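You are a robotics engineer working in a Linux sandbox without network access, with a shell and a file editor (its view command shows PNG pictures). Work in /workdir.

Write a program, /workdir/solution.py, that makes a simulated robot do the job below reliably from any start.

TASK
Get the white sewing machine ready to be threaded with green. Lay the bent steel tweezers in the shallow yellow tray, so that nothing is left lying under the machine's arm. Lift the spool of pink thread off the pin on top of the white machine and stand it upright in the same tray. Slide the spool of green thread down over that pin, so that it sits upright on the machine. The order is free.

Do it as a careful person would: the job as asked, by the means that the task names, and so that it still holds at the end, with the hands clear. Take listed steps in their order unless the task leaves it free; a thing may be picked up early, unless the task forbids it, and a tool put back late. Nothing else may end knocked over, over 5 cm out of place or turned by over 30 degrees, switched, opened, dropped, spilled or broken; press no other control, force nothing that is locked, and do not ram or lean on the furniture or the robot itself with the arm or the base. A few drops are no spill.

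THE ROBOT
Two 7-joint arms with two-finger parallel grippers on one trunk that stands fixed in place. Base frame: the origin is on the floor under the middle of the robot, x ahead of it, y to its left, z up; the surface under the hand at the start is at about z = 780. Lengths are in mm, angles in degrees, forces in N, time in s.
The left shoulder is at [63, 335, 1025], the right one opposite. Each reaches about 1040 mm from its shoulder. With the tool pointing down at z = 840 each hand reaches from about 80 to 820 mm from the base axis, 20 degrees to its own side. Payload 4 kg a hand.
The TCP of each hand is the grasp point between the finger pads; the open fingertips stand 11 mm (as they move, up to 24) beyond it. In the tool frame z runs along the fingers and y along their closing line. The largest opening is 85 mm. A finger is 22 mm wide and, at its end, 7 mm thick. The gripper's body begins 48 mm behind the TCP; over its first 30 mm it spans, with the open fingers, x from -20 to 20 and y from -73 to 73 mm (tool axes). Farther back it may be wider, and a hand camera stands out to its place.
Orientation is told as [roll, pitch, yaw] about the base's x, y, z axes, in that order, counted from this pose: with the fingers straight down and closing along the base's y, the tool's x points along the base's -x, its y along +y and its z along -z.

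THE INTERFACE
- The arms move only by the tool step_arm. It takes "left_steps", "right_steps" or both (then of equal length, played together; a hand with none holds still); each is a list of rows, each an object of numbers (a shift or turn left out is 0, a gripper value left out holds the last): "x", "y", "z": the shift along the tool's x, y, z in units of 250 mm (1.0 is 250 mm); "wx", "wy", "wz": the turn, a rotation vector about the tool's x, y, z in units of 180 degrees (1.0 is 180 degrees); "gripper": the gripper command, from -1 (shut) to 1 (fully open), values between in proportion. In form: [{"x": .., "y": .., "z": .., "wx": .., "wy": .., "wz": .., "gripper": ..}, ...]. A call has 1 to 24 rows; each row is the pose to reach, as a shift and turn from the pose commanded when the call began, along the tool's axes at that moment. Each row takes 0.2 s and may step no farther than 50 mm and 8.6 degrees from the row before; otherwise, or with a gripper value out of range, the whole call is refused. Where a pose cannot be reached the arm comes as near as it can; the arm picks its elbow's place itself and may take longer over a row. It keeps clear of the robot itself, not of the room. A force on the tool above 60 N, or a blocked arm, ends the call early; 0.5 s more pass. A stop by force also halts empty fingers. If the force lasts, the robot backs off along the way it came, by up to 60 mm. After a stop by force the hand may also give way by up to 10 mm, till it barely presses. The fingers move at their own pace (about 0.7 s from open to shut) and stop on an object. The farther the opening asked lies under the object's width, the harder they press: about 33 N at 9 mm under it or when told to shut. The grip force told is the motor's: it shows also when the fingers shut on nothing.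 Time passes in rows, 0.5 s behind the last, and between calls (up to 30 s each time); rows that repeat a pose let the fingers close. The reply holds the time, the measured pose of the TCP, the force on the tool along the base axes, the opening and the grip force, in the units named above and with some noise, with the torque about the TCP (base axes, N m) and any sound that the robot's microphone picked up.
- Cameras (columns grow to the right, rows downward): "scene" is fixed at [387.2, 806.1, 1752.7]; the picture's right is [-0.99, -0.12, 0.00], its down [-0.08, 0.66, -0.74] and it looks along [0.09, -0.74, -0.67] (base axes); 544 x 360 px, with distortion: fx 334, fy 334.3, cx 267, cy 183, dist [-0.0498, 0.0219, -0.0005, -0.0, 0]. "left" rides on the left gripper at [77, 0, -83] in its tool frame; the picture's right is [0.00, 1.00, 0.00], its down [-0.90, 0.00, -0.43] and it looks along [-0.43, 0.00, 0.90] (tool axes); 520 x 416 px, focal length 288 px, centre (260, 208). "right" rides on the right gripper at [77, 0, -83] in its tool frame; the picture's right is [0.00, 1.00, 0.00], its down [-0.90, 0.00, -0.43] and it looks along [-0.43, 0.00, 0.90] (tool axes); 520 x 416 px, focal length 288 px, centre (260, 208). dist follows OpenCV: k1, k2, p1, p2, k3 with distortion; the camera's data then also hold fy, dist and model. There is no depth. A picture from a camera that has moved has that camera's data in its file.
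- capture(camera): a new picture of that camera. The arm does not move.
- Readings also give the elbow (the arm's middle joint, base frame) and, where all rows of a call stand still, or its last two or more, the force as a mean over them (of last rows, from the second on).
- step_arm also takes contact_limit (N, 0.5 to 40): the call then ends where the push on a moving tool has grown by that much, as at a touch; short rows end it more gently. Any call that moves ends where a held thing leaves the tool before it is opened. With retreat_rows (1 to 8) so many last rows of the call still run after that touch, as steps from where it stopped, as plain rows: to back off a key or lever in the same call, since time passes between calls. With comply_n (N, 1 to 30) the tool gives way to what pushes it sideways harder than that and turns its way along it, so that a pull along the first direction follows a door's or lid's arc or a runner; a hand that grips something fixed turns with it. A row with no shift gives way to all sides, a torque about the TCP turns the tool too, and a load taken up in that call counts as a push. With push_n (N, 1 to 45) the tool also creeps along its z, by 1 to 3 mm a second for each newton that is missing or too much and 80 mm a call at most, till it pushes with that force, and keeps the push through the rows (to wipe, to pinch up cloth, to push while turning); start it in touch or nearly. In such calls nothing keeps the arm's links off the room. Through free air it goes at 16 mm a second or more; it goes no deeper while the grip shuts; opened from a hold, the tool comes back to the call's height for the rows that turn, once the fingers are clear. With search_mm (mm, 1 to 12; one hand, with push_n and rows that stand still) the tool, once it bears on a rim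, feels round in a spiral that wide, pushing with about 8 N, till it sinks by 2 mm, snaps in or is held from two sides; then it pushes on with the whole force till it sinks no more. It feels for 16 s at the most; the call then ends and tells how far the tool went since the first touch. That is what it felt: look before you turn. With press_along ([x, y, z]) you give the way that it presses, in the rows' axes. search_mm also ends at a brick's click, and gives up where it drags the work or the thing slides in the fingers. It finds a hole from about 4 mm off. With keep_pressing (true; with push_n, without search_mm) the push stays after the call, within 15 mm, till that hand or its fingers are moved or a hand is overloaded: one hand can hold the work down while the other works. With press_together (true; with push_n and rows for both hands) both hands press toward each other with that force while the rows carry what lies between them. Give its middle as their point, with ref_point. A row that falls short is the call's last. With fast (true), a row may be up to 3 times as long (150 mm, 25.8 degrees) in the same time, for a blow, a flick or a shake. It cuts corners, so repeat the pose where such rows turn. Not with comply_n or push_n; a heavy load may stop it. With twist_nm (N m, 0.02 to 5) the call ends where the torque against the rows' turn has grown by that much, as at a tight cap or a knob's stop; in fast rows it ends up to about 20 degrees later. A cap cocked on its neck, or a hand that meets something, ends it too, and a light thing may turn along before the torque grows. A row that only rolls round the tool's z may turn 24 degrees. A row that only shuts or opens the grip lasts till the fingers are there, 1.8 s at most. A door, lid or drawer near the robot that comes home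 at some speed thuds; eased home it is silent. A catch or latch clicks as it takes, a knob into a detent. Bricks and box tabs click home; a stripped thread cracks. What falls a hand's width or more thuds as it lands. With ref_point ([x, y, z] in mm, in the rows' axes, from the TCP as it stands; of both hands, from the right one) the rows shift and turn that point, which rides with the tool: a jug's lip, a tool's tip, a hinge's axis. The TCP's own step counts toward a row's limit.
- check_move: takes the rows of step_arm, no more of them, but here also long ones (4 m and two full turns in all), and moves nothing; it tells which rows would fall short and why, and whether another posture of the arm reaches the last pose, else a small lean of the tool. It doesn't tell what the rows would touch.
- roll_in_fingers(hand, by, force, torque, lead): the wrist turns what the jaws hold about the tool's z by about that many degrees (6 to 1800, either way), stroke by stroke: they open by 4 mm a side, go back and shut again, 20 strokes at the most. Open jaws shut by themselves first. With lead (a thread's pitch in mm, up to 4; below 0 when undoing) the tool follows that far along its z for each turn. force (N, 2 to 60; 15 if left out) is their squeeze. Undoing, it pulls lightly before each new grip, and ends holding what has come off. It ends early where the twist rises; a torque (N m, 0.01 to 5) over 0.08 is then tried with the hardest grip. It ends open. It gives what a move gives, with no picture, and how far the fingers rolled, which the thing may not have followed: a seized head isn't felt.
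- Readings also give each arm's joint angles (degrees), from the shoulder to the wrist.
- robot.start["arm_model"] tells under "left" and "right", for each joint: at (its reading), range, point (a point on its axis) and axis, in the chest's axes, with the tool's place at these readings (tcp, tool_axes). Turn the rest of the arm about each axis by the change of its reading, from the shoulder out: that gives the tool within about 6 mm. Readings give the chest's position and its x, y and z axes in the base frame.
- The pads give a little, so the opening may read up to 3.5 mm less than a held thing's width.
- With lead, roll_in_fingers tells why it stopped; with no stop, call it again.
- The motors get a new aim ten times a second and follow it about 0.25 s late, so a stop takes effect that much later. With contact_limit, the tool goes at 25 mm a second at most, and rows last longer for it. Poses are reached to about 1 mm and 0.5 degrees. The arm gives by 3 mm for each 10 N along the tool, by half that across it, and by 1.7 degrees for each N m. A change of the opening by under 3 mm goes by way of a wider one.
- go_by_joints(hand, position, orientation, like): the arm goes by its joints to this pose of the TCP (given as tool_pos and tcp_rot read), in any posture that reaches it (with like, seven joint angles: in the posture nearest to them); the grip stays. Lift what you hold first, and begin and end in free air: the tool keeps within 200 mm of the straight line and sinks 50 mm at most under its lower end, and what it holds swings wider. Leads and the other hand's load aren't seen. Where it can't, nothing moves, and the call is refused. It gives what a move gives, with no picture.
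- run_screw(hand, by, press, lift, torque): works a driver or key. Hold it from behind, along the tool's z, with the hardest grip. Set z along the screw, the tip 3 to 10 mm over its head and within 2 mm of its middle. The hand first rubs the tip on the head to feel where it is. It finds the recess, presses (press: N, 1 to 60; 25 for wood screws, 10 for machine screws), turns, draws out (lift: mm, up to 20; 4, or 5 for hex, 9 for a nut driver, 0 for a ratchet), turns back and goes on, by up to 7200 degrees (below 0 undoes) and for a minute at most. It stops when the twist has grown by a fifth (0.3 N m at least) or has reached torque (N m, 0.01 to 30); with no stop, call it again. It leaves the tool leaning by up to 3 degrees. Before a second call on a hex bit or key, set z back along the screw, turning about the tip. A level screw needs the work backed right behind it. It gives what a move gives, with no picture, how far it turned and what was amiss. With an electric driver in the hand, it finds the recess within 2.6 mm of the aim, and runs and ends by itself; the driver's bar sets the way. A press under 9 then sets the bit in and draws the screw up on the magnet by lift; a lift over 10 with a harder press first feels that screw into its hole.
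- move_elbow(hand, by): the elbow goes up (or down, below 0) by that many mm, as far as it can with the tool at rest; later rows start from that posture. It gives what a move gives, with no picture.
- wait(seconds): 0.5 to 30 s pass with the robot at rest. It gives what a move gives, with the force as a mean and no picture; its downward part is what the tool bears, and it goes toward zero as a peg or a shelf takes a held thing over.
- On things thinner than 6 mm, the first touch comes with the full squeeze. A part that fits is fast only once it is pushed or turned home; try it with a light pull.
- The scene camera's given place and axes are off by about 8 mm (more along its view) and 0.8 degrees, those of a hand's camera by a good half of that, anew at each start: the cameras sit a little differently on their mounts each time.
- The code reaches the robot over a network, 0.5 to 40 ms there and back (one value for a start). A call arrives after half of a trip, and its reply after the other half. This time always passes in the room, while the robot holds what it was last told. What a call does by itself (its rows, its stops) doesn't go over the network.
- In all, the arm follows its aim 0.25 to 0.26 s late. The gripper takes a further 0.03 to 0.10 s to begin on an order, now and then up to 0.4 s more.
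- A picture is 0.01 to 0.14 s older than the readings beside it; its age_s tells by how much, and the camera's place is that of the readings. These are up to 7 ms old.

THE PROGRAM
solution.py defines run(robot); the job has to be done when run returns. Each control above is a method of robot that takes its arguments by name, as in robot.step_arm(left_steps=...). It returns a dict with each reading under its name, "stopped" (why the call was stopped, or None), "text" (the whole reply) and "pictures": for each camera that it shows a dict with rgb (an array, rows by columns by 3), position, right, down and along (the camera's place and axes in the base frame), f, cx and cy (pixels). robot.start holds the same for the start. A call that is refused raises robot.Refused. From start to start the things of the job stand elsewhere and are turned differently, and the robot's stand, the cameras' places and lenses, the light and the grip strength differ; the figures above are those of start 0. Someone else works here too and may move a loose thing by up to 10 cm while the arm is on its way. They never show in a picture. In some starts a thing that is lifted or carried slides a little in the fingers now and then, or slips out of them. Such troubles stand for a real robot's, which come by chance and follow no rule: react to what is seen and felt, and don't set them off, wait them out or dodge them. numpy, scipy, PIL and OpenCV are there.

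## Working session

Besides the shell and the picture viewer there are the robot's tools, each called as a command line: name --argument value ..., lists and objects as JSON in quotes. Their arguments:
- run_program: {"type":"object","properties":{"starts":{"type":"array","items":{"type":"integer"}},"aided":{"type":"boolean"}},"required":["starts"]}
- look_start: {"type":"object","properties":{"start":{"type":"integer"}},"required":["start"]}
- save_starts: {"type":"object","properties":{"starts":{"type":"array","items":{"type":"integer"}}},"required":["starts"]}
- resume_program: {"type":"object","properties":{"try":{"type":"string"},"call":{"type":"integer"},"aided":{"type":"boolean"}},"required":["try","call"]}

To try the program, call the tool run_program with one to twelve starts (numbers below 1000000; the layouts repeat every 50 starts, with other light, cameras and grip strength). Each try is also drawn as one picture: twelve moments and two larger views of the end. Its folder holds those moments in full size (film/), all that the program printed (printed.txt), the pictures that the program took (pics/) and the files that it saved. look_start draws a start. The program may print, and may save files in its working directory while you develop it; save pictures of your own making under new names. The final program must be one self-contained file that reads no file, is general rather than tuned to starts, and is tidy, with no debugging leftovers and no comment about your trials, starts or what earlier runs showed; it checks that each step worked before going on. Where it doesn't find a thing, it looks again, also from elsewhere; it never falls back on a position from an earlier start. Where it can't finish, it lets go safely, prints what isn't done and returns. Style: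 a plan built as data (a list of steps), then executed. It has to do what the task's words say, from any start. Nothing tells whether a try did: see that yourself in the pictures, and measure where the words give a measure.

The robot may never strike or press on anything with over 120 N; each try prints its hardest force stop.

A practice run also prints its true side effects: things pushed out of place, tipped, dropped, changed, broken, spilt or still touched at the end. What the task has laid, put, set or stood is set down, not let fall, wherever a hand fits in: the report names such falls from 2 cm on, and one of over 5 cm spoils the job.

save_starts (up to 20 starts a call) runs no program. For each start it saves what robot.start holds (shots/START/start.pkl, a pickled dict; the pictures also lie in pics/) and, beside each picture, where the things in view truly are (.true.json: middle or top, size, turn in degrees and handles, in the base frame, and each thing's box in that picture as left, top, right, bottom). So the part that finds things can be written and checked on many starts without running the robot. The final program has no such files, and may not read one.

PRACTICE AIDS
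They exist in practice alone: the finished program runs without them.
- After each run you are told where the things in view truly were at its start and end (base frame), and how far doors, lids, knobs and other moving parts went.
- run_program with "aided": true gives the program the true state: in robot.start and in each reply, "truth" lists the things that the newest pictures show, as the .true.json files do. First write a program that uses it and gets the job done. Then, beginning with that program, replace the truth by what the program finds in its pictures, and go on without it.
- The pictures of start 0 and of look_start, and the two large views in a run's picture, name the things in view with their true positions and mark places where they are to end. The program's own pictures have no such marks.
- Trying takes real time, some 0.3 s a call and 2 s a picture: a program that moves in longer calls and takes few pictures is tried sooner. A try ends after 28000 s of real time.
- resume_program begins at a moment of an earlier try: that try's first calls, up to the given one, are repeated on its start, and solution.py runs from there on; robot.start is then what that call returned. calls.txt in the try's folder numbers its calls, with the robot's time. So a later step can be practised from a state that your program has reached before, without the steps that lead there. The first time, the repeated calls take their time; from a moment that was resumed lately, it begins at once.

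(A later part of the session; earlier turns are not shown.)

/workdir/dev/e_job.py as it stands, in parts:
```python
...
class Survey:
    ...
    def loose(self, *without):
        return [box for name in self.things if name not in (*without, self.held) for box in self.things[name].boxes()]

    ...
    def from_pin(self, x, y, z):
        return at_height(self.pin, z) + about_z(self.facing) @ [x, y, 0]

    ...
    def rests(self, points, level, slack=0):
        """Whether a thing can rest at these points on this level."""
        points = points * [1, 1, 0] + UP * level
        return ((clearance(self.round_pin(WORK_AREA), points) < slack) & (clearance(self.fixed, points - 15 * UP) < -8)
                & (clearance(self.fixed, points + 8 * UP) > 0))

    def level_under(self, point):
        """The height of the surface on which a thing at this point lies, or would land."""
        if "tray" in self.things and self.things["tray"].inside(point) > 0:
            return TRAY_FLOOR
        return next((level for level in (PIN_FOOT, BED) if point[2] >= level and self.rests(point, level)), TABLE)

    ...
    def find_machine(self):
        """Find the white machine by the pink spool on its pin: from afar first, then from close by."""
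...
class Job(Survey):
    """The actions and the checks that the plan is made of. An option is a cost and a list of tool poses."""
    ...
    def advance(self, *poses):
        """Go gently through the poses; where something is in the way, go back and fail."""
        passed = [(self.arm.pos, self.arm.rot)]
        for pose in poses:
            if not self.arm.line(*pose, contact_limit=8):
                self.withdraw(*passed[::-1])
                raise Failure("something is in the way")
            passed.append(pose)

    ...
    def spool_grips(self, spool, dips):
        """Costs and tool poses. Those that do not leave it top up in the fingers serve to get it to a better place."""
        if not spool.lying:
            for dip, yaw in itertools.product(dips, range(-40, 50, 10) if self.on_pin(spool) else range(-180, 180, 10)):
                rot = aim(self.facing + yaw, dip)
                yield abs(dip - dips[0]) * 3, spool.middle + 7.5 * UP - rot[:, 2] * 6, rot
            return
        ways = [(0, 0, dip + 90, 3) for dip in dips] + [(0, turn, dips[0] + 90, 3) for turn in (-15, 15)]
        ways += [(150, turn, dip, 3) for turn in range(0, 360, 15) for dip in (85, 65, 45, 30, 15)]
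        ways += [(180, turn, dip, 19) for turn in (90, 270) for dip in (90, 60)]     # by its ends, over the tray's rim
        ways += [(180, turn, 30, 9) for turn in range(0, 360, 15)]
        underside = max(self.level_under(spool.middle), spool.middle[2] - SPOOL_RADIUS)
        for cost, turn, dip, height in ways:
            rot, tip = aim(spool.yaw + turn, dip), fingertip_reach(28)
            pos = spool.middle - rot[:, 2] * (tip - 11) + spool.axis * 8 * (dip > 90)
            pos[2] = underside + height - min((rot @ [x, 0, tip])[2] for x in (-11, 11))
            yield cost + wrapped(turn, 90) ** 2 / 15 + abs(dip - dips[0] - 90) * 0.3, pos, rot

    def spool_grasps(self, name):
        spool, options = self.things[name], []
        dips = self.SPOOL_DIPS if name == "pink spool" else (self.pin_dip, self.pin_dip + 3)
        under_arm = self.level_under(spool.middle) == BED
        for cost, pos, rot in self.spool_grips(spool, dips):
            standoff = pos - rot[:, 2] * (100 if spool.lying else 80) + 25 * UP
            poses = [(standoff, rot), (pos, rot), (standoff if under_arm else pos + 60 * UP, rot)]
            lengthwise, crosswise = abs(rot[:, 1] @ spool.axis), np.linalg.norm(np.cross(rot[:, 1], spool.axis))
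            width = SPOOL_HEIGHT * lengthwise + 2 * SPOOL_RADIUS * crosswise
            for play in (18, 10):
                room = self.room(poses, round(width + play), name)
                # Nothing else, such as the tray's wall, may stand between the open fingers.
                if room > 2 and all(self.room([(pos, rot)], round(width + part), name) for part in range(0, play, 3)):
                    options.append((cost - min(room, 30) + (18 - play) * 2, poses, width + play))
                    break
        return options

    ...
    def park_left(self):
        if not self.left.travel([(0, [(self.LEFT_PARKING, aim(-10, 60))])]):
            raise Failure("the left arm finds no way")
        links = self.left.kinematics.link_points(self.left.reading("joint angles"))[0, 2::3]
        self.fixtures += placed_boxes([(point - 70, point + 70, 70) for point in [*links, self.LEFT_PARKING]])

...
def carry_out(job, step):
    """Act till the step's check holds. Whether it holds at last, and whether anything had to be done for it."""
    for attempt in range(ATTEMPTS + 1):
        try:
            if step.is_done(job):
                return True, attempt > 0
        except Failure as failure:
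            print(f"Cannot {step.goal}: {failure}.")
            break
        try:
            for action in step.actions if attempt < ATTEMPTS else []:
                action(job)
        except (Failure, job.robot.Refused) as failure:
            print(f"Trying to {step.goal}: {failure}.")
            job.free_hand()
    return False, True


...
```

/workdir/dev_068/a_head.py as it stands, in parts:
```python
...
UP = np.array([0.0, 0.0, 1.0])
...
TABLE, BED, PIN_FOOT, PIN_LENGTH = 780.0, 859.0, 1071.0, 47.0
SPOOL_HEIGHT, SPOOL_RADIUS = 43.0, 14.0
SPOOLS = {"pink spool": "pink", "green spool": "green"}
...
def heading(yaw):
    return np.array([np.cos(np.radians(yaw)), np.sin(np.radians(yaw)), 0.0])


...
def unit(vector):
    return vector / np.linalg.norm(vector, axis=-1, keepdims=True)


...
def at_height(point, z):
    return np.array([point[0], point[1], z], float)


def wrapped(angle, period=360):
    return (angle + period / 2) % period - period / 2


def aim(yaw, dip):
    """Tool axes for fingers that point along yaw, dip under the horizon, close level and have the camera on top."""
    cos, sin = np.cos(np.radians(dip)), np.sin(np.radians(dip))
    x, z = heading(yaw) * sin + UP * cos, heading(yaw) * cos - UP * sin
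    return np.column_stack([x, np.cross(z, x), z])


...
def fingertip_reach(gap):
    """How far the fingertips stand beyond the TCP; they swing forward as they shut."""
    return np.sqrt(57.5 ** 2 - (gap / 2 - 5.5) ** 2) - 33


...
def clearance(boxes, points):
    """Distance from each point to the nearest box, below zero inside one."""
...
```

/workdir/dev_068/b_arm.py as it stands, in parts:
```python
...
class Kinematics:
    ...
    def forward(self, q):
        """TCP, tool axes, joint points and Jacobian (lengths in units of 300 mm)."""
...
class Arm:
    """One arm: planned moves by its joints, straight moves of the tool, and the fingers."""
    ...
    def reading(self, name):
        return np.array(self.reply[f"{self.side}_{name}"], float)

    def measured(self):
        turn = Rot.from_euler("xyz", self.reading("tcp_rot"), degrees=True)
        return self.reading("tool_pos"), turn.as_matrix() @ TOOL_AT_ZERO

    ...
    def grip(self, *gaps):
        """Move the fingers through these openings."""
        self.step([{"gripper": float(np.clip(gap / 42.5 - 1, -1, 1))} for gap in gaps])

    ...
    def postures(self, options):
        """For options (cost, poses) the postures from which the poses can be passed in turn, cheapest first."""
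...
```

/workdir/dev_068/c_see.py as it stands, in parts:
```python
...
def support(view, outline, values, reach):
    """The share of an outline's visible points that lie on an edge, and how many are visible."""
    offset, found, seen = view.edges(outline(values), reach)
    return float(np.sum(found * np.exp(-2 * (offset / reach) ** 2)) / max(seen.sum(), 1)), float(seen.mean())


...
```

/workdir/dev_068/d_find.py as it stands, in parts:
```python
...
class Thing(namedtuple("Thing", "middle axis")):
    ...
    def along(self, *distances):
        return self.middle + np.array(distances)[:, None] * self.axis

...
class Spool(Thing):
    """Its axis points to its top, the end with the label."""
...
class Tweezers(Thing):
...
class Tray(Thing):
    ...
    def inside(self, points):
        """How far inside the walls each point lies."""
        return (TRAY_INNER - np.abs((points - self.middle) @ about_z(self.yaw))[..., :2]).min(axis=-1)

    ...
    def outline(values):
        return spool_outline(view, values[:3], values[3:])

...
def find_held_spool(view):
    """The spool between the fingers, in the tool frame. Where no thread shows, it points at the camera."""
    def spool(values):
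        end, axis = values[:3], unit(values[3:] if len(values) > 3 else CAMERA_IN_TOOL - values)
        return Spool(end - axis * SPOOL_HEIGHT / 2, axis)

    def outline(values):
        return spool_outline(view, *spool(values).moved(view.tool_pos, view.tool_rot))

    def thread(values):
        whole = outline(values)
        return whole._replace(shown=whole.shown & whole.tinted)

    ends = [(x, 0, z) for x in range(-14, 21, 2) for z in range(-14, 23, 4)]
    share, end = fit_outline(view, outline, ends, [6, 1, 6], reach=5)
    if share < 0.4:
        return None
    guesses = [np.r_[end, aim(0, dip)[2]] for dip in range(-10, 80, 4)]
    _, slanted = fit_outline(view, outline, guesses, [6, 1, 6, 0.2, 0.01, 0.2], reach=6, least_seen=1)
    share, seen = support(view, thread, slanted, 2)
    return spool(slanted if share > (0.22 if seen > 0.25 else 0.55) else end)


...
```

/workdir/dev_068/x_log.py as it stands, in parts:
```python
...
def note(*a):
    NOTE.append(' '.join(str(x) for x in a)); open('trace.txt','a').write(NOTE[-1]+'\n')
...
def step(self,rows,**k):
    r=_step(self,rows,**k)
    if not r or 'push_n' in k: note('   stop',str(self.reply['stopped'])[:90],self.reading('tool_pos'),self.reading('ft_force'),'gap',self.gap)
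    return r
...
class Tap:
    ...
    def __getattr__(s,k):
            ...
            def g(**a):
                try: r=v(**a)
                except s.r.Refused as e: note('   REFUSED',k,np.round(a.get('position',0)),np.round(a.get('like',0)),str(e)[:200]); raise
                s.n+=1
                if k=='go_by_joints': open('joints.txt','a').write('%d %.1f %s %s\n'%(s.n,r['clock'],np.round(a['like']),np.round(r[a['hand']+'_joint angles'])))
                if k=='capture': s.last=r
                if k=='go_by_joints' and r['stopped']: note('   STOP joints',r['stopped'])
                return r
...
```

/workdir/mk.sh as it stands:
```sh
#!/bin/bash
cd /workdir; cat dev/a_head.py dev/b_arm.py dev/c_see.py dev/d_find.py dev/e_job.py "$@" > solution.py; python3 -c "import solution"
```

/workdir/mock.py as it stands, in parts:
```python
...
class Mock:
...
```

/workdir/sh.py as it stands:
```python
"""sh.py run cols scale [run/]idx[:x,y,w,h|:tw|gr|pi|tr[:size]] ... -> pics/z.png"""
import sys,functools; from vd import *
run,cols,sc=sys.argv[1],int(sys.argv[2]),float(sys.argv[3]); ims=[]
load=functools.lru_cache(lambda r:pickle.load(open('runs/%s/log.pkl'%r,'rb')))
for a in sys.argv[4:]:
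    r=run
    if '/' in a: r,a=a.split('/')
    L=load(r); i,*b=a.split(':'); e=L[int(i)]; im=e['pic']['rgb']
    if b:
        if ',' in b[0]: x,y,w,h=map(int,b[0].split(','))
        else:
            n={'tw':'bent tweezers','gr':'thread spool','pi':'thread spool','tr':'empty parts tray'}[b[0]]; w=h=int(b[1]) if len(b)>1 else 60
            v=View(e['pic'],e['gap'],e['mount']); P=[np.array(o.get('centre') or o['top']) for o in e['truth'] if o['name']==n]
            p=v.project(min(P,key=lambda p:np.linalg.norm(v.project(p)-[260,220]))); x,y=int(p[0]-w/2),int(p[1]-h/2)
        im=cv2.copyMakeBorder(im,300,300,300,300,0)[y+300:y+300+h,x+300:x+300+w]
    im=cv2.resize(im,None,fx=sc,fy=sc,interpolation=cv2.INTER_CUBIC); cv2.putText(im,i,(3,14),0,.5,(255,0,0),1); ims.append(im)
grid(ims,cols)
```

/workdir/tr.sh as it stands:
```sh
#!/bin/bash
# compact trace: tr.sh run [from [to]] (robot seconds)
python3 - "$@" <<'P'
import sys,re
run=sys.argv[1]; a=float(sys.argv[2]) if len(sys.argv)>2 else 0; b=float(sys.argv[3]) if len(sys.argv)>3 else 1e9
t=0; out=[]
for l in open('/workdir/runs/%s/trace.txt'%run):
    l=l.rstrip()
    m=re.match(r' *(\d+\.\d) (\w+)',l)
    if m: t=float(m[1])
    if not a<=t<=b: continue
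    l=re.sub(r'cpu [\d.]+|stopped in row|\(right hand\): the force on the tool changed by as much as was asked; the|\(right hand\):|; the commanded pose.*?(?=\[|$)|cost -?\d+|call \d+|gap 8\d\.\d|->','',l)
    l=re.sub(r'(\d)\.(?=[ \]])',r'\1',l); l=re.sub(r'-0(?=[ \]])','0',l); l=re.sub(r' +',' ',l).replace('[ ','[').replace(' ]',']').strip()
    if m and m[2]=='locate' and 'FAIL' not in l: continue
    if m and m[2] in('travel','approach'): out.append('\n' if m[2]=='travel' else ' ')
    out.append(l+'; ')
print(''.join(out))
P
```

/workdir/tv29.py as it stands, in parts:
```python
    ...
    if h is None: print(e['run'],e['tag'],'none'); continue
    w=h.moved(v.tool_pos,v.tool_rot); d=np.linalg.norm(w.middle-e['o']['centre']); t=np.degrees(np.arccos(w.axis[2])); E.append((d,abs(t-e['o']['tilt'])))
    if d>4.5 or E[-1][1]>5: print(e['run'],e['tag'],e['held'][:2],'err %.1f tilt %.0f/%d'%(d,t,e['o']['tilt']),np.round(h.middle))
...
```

View /workdir/pics/z.png

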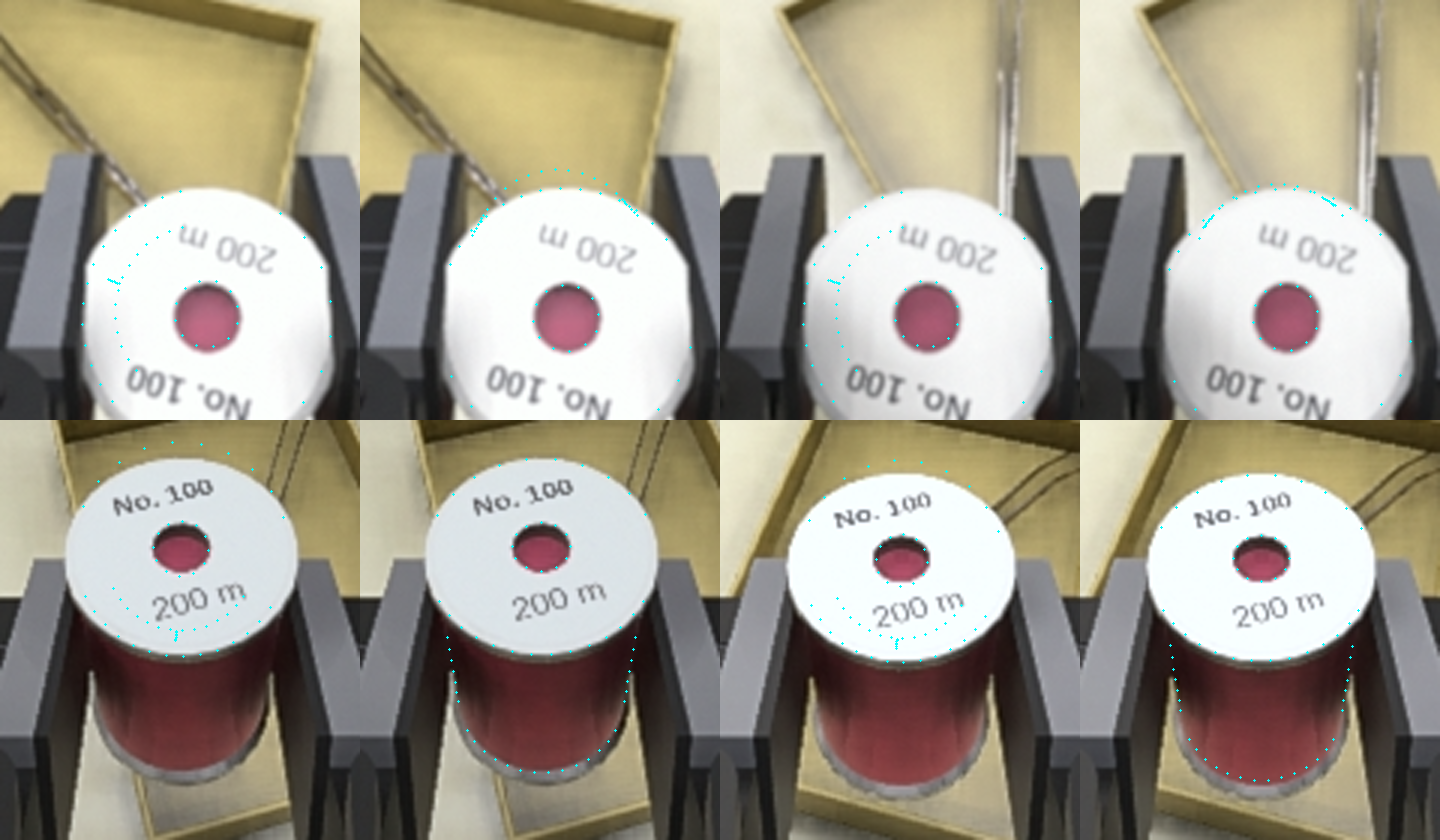

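```bash
cd /workdir; python3 - <<'E'
p='dev/d_find.py'; s=open(p).read()
def rep(a,b):
    global s
    assert s.count(a)==1,a
    s=s.replace(a,b)
rep('''    def thread(values):
        whole = outline(values)
        return whole._replace(shown=whole.shown & whole.tinted)
''','''    def part(values, tinted):
        whole = outline(values)
        return whole._replace(shown=whole.shown & (whole.tinted == tinted))
''')
rep('''    share, seen = support(view, thread, slanted, 2)
    return spool(slanted if share > (0.22 if seen > 0.25 else 0.55) else end)
''','''    rim, _ = support(view, functools.partial(part, tinted=False), slanted, 2)
    thread, seen = support(view, functools.partial(part, tinted=True), slanted, 2)
    return spool(slanted if rim > share + 0.2 or thread > (0.22 if seen > 0.25 else 0.55) else end)
''')
open(p,'w').write(s)
E
sed -i 's/np.arccos(w.axis\[2\])/np.arccos(min(1,w.axis[2]))/' tv29.py
(python3 tv29.py 0 > p1.txt & python3 tv29.py 1 > g1.txt; wait); cat p1.txt g1.txt; ./tr.sh 068_start84 100 152 | cut -c1-300 | tail -5; python3 sh.py 068_start84 3 1.2 17 18 3
```

```text
027_start22 14 pi err 5.3 tilt 0/2 [-9. -0. 10.]
027_start22 17 pi err 5.2 tilt 11/8 [-10.  -0.  10.]
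047_start201 13 pi err 4.7 tilt 0/12 [-6.  0. 14.]
047_start222 13 pi err 4.8 tilt 11/3 [-6.  0. 11.]
054_start359 9 pi err 3.8 tilt 1/9 [-6.  0. 14.]
068_start82 12 pi err 6.0 tilt 18/9 [-9.  0. 13.]
247 [[ 1.04  1.74  5.04  6.03]
 [ 0.61  2.16  8.17 11.52]]
027_start22 13 pi err 4.6 tilt 8/7 [-9. -0. 10.]
027_start22 18 pi err 5.2 tilt 0/3 [-10.  -0.   9.]
047_start201 12 pi err 4.6 tilt 20/7 [-4.  0. 13.]
047_start222 17 pi err 4.7 tilt 0/4 [-9.  0.  8.]
054_start359 8 pi err 3.9 tilt 19/10 [-6.  0. 13.]
068_start82 13 pi err 5.7 tilt 0/9 [-9.  0. 14.]
247 [[ 1.03  1.69  4.65  5.65]
 [ 0.56  1.98  6.44 12.69]]

101.5 travel [404 222 939] yaw 75 dip 66; pic 7; saw gr err[-1 -2 0] 0/0 | tr err[0 -2 0] 0 | tw err[-1 0 -1] 1 clarity 0.93; 
112.5 travel [621 -106 1156] yaw 0 dip 26; pic 8; saw pi err[0 -1 -1] 0/0; 
116.4 travel [679 -93 1168] yaw -9 dip 29; pic 9; saw pi err[0 -1 -1] 0/0;  118.9 approach pink spool [747 -105 1163] yaw -9 dip 29; shut pink spool gap 26.8 [-7.3 -0.3 9.4] [87 0 -50]; pic 10 gap 26.8 hold [-7.2 -0.1 9.4] pi err[0 0 -1] 0/0; pic 11 gap 26.8 hold [-7.2 -0.1 9.2] pi err[0 0 0] 0/0; S
151.4 travel None;  151.4 approach tray FAIL the fingers lost the pink spool; 
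```

View /workdir/pics/z.png

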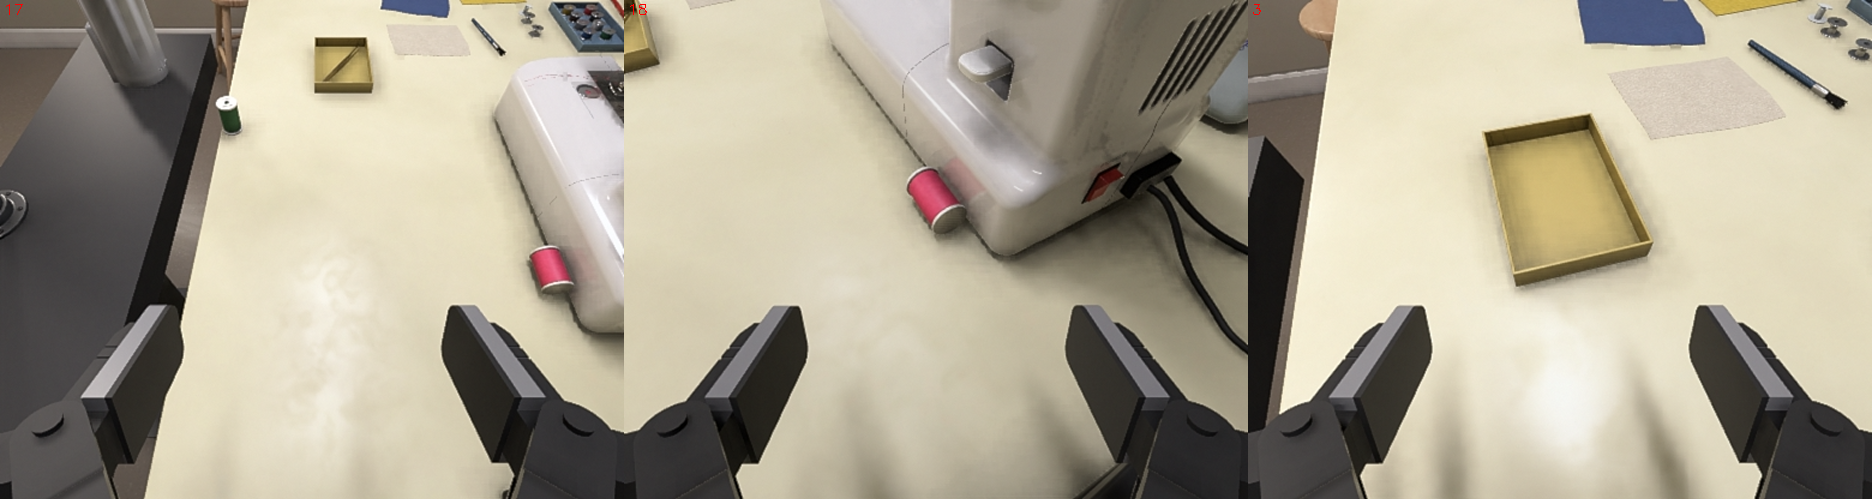

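```bash
cd /workdir; cat > tm4.py <<'E'
"""grasp coverage for spools that have rolled till they touch something. tm4.py seed count"""
from tm import *
import io,contextlib,collections
rng=np.random.default_rng(int(sys.argv[1])); J={}; C=collections.defaultdict(list)
def rim(t): return np.vstack([t.along(-21.5,0,21.5)+np.cross(UP,t.axis)*s for s in(-14,0,14)])
for k in range(int(sys.argv[2])):
    n=int(rng.choice([3,9,13,26,10,17,22]))
    if n not in J:
        J[n]=Job(Mock(n,Kinematics))
        with contextlib.redirect_stdout(io.StringIO()): J[n].park_left(); J[n].find_machine()
        J[n].T0=dict(J[n].things)
    j=J[n]; T=j.things=dict(j.T0); tray=T['tray']; name=rng.choice(list(SPOOLS)); kind=rng.choice(os.environ.get('K','bedfront,bytray,intray,bed,left,right,pedal,other').split(','))
    T['tweezers']=Tweezers(tray.middle+4*UP,heading(57))
    if name=='green spool': T['pink spool']=Spool(tray.middle+[-14,36,21.5],UP)
    walls=j.machine+j.loose(name)
    free=lambda t:clearance(walls,rim(t)).min()>0 and clearance(walls,t.along(-21,0,21)-11*UP).min()>0
    for _ in range(3000):
        yaw=rng.choice([0,90,180,270])+rng.normal()*rng.choice([2,25])
        if kind=='bedfront': p=j.from_pin(-170,rng.uniform(-70,280),TABLE)
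        if kind=='bytray': p=at_height(tray.middle,TABLE)+rng.uniform(-110,110,3)*[1,1,0]
        if kind=='intray': p=tray.middle+rng.uniform(-1,1,3)*[30,45,0]
        if kind=='bed': p=j.from_pin(rng.uniform(-100,-10),rng.uniform(70,250),BED)
        if kind=='left': p=j.from_pin(rng.uniform(-120,110),rng.uniform(280,520),TABLE)
        if kind=='right': p=j.from_pin(rng.uniform(-120,60),rng.uniform(-170,-80),TABLE)
        if kind=='pedal': p=j.from_pin(rng.uniform(-290,-100),rng.uniform(-280,-120),TABLE)
        if kind=='other': name='pink spool'; T['pink spool']=j.T0['pink spool']; walls=j.machine+j.loose(name); p=at_height(T['green spool'].middle,TABLE)+rng.uniform(-50,50,3)*[1,1,0]
        t=Spool(p+14*UP,heading(yaw))
        if not free(t) or (tray.inside(p)>0)!=(kind=='intray'): continue
        for d in range(120):
            u=t._replace(middle=t.middle+np.cross(UP,t.axis)*.5)
            if not free(u): break
            t=u
        if d<119 and j.rests(t.middle,BED if kind=='bed' else TABLE): break
    else: continue
    T[name]=t._replace(middle=t.middle+rng.normal(size=3)*[1,1,0]); t0=time.time(); o=j.spool_grasps(name); P=j.arm.postures(o); C[kind].append(bool(P)); C['t'].append(time.time()-t0)
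    if not P: print('FAIL',n,kind,name[:2],np.round((t.middle-(tray.middle if 'tray' in kind else j.pin))[:2]),int(yaw),len(o),flush=True)
print({str(k):'%.2f/%d'%(np.mean(v),len(v)) for k,v in C.items()})
E
python3 - <<'E'
p='dev/e_job.py'; s=open(p).read()
old=s[s.index("        ways = [(0, 0, dip + 90, 3)"):s.index("    def spool_grasps")]
new='''        # A way: cost, turn from the spool's axis, dip, height of the pads over its underside, and depth past its middle.
        ways = [(0, 0, dip + 90, 3, 11) for dip in dips] + [(0, turn, dips[0] + 90, 3, 11) for turn in (-15, 15)]
        ways += [(150, turn, dip, 3, 11) for turn in range(0, 360, 15) for dip in (85, 65, 45, 30, 15)]
        ways += [(180, turn, dip, 19, 11) for turn in (90, 270) for dip in (90, 60)]    # over the tray's rim
        ways += [(190, turn, dip, 4, 1) for turn in range(0, 360, 15) for dip in (50, 25)]  # short of what it touches
        underside = max(self.level_under(spool.middle), spool.middle[2] - SPOOL_RADIUS)
        for cost, turn, dip, height, depth in ways:
            rot, tip = aim(spool.yaw + turn, dip), fingertip_reach(28)
            pos = spool.middle - rot[:, 2] * (tip - depth) + spool.axis * 8 * (dip > 90)
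            pos[2] = underside + height - min((rot @ [x, 0, tip])[2] for x in (-11, 11))
            yield cost + wrapped(turn, 90) ** 2 / 15 + abs(dip - dips[0] - 90) * 0.3, pos, rot

'''
open(p,'w').write(s.replace(old,new))
E
(timeout 550 python3 tm4.py 1 90 > p1.txt 2>&1 & timeout 550 python3 tm4.py 2 90 > g1.txt 2>&1; wait); cat p1.txt g1.txt | sort -k3,3
```

```text
{'bedfront': '1.00/15', 't': '1.10/90', 'left': '0.31/13', 'bed': '0.64/11', 'right': '0.42/12', 'other': '1.00/12', 'bytray': '0.91/11', 'intray': '0.64/11', 'pedal': '1.00/5'}
{'pedal': '0.92/13', 't': '1.26/90', 'bed': '0.53/15', 'right': '0.60/5', 'left': '0.71/14', 'bytray': '1.00/14', 'intray': '0.78/9', 'other': '1.00/12', 'bedfront': '1.00/8'}
FAIL 10 bed pi [-58.  73.] 178 0
FAIL 10 bed pi [-62.  72.] 180 0
FAIL 13 bed gr [-35.  72.] 179 0
FAIL 13 bed gr [-77.  72.] 180 1
FAIL 17 bed gr [-35.  72.] 180 0
FAIL 17 bed pi [-23.  73.] 180 0
FAIL 26 bed pi [-26. 165.] -42 0
FAIL 3 bed gr [ -4. 162.] -36 0
FAIL 9 bed gr [-18. 172.] -1 0
FAIL 9 bed gr [-21. 167.] 15 0
FAIL 9 bed pi [ -5. 169.] -8 0
FAIL 13 bytray pi [52. 28.] 230 11
FAIL 13 intray gr [20. 17.] 153 1
FAIL 13 intray gr [22. 18.] 275 4
FAIL 13 intray pi [-18.  24.] 58 5
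FAIL 13 intray pi [25. 31.] 90 4
FAIL 13 intray pi [28.  3.] 0 7
FAIL 3 intray gr [-21.  -7.] 228 0
FAIL 10 left pi [ 20. 286.] 178 1
FAIL 13 left gr [  5. 294.] 205 6
FAIL 13 left gr [ -3. 286.] 178 4
FAIL 13 left gr [ 34. 416.] -13 25
FAIL 13 left gr [-48. 397.] -7 16
FAIL 13 left pi [ 65. 333.] -49 7
FAIL 13 left pi [ 75. 337.] 271 8
FAIL 13 left pi [-38. 395.] 96 24
FAIL 17 left gr [-34. 297.] 220 7
FAIL 26 left pi [ 60. 402.] -26 3
FAIL 9 left gr [ 64. 250.] 218 0
FAIL 9 left gr [-40. 418.] 88 7
FAIL 9 left pi [-64. 398.] 3 3
FAIL 13 pedal gr [-131. -161.] 179 0
FAIL 10 right pi [-75. -82.] -11 1
FAIL 13 right gr [-80. -79.] 2 0
FAIL 13 right gr [-83. -86.] -24 2
FAIL 13 right pi [-60. -79.] 1 0
FAIL 17 right gr [-20. -81.] 7 0
FAIL 22 right gr [ 19. -79.] -1 2
FAIL 22 right gr [-33. -82.] -9 0
FAIL 22 right pi [-78. -83.] 14 1
FAIL 26 right gr [-75. -79.] 2 0
```

```bash
cd /workdir; cat > dev/x_stress.py <<'E'


# ---- dev stress: let things fall at random points of their carries
class S: budget = None; rng = None; count = {}
_shut2 = Job.shut_on
def shut_on2(job, name, *a):
    _shut2(job, name, *a)
    if S.rng is None: S.rng = np.random.default_rng()
    S.count[name] = S.count.get(name, 0) + 1; S.name = name; S.job = job
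    S.budget = S.rng.uniform(70, {"tweezers": 520, "pink spool": 950, "green spool": 680}[name]) if S.rng.uniform() < (1 if S.count[name] == 1 else .15) else None
Job.shut_on = shut_on2
def let_fall(arm, way):
    S.budget = None; d = arm.rot.T @ unit(way) * S.rng.uniform(3, 12) / 250; g = (arm.gap + 9) / 42.5 - 1
    note('   DROP', S.name, np.round(arm.pos - at_height(S.job.pin, 0)))
    arm.step([dict(x=d[0] * k, y=d[1] * k, z=d[2] * k, **({'gripper': g} if k > 1 else {})) for k in (1, 2, 3)]); arm.grip(0); arm.pos, arm.rot = arm.measured()
    arm.reply = dict(arm.reply, stopped="dropped"); return False
_swing, _line = Arm.swing, Arm.line
def swing(arm, goal, pose=None):
    if S.budget is None or not arm.load: return _swing(arm, goal, pose)
    qs = np.linspace(arm.reading("joint angles"), goal, 41); tcp = arm.kinematics.forward(qs)[0]; L = np.cumsum(np.linalg.norm(np.diff(tcp, axis=0), axis=1))
    b, S.budget = S.budget, None
    if L[-1] < b + 35:
        r = _swing(arm, goal, pose); S.budget = max(1, b - L[-1]); return r
    k = int(np.searchsorted(L, b)) + 1
    return _swing(arm, qs[k]) and let_fall(arm, tcp[k] - tcp[k - 1])
def line(arm, pos, rot=None, **k):
    if S.budget is not None and arm.load:
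        way = pos - arm.pos; L = np.linalg.norm(way)
        if L > S.budget + 35 and 'contact_limit' not in k: _line(arm, arm.pos + way * S.budget / L, **k); return let_fall(arm, way)
        S.budget = max(1, S.budget - L)
    return _line(arm, pos, rot, **k)
Arm.swing, Arm.line = swing, line
_print = print
def print(s): _print(s.replace("Trying to ", "").split(": ")[-1] if s.startswith("Trying") else s, end=" ")
E
./mk.sh dev/x_log.py dev/x_stress.py; awk 'length>120{print FILENAME": "FNR}' dev/[a-e]_*.py
```

```text
dev/e_job.py: 392
```

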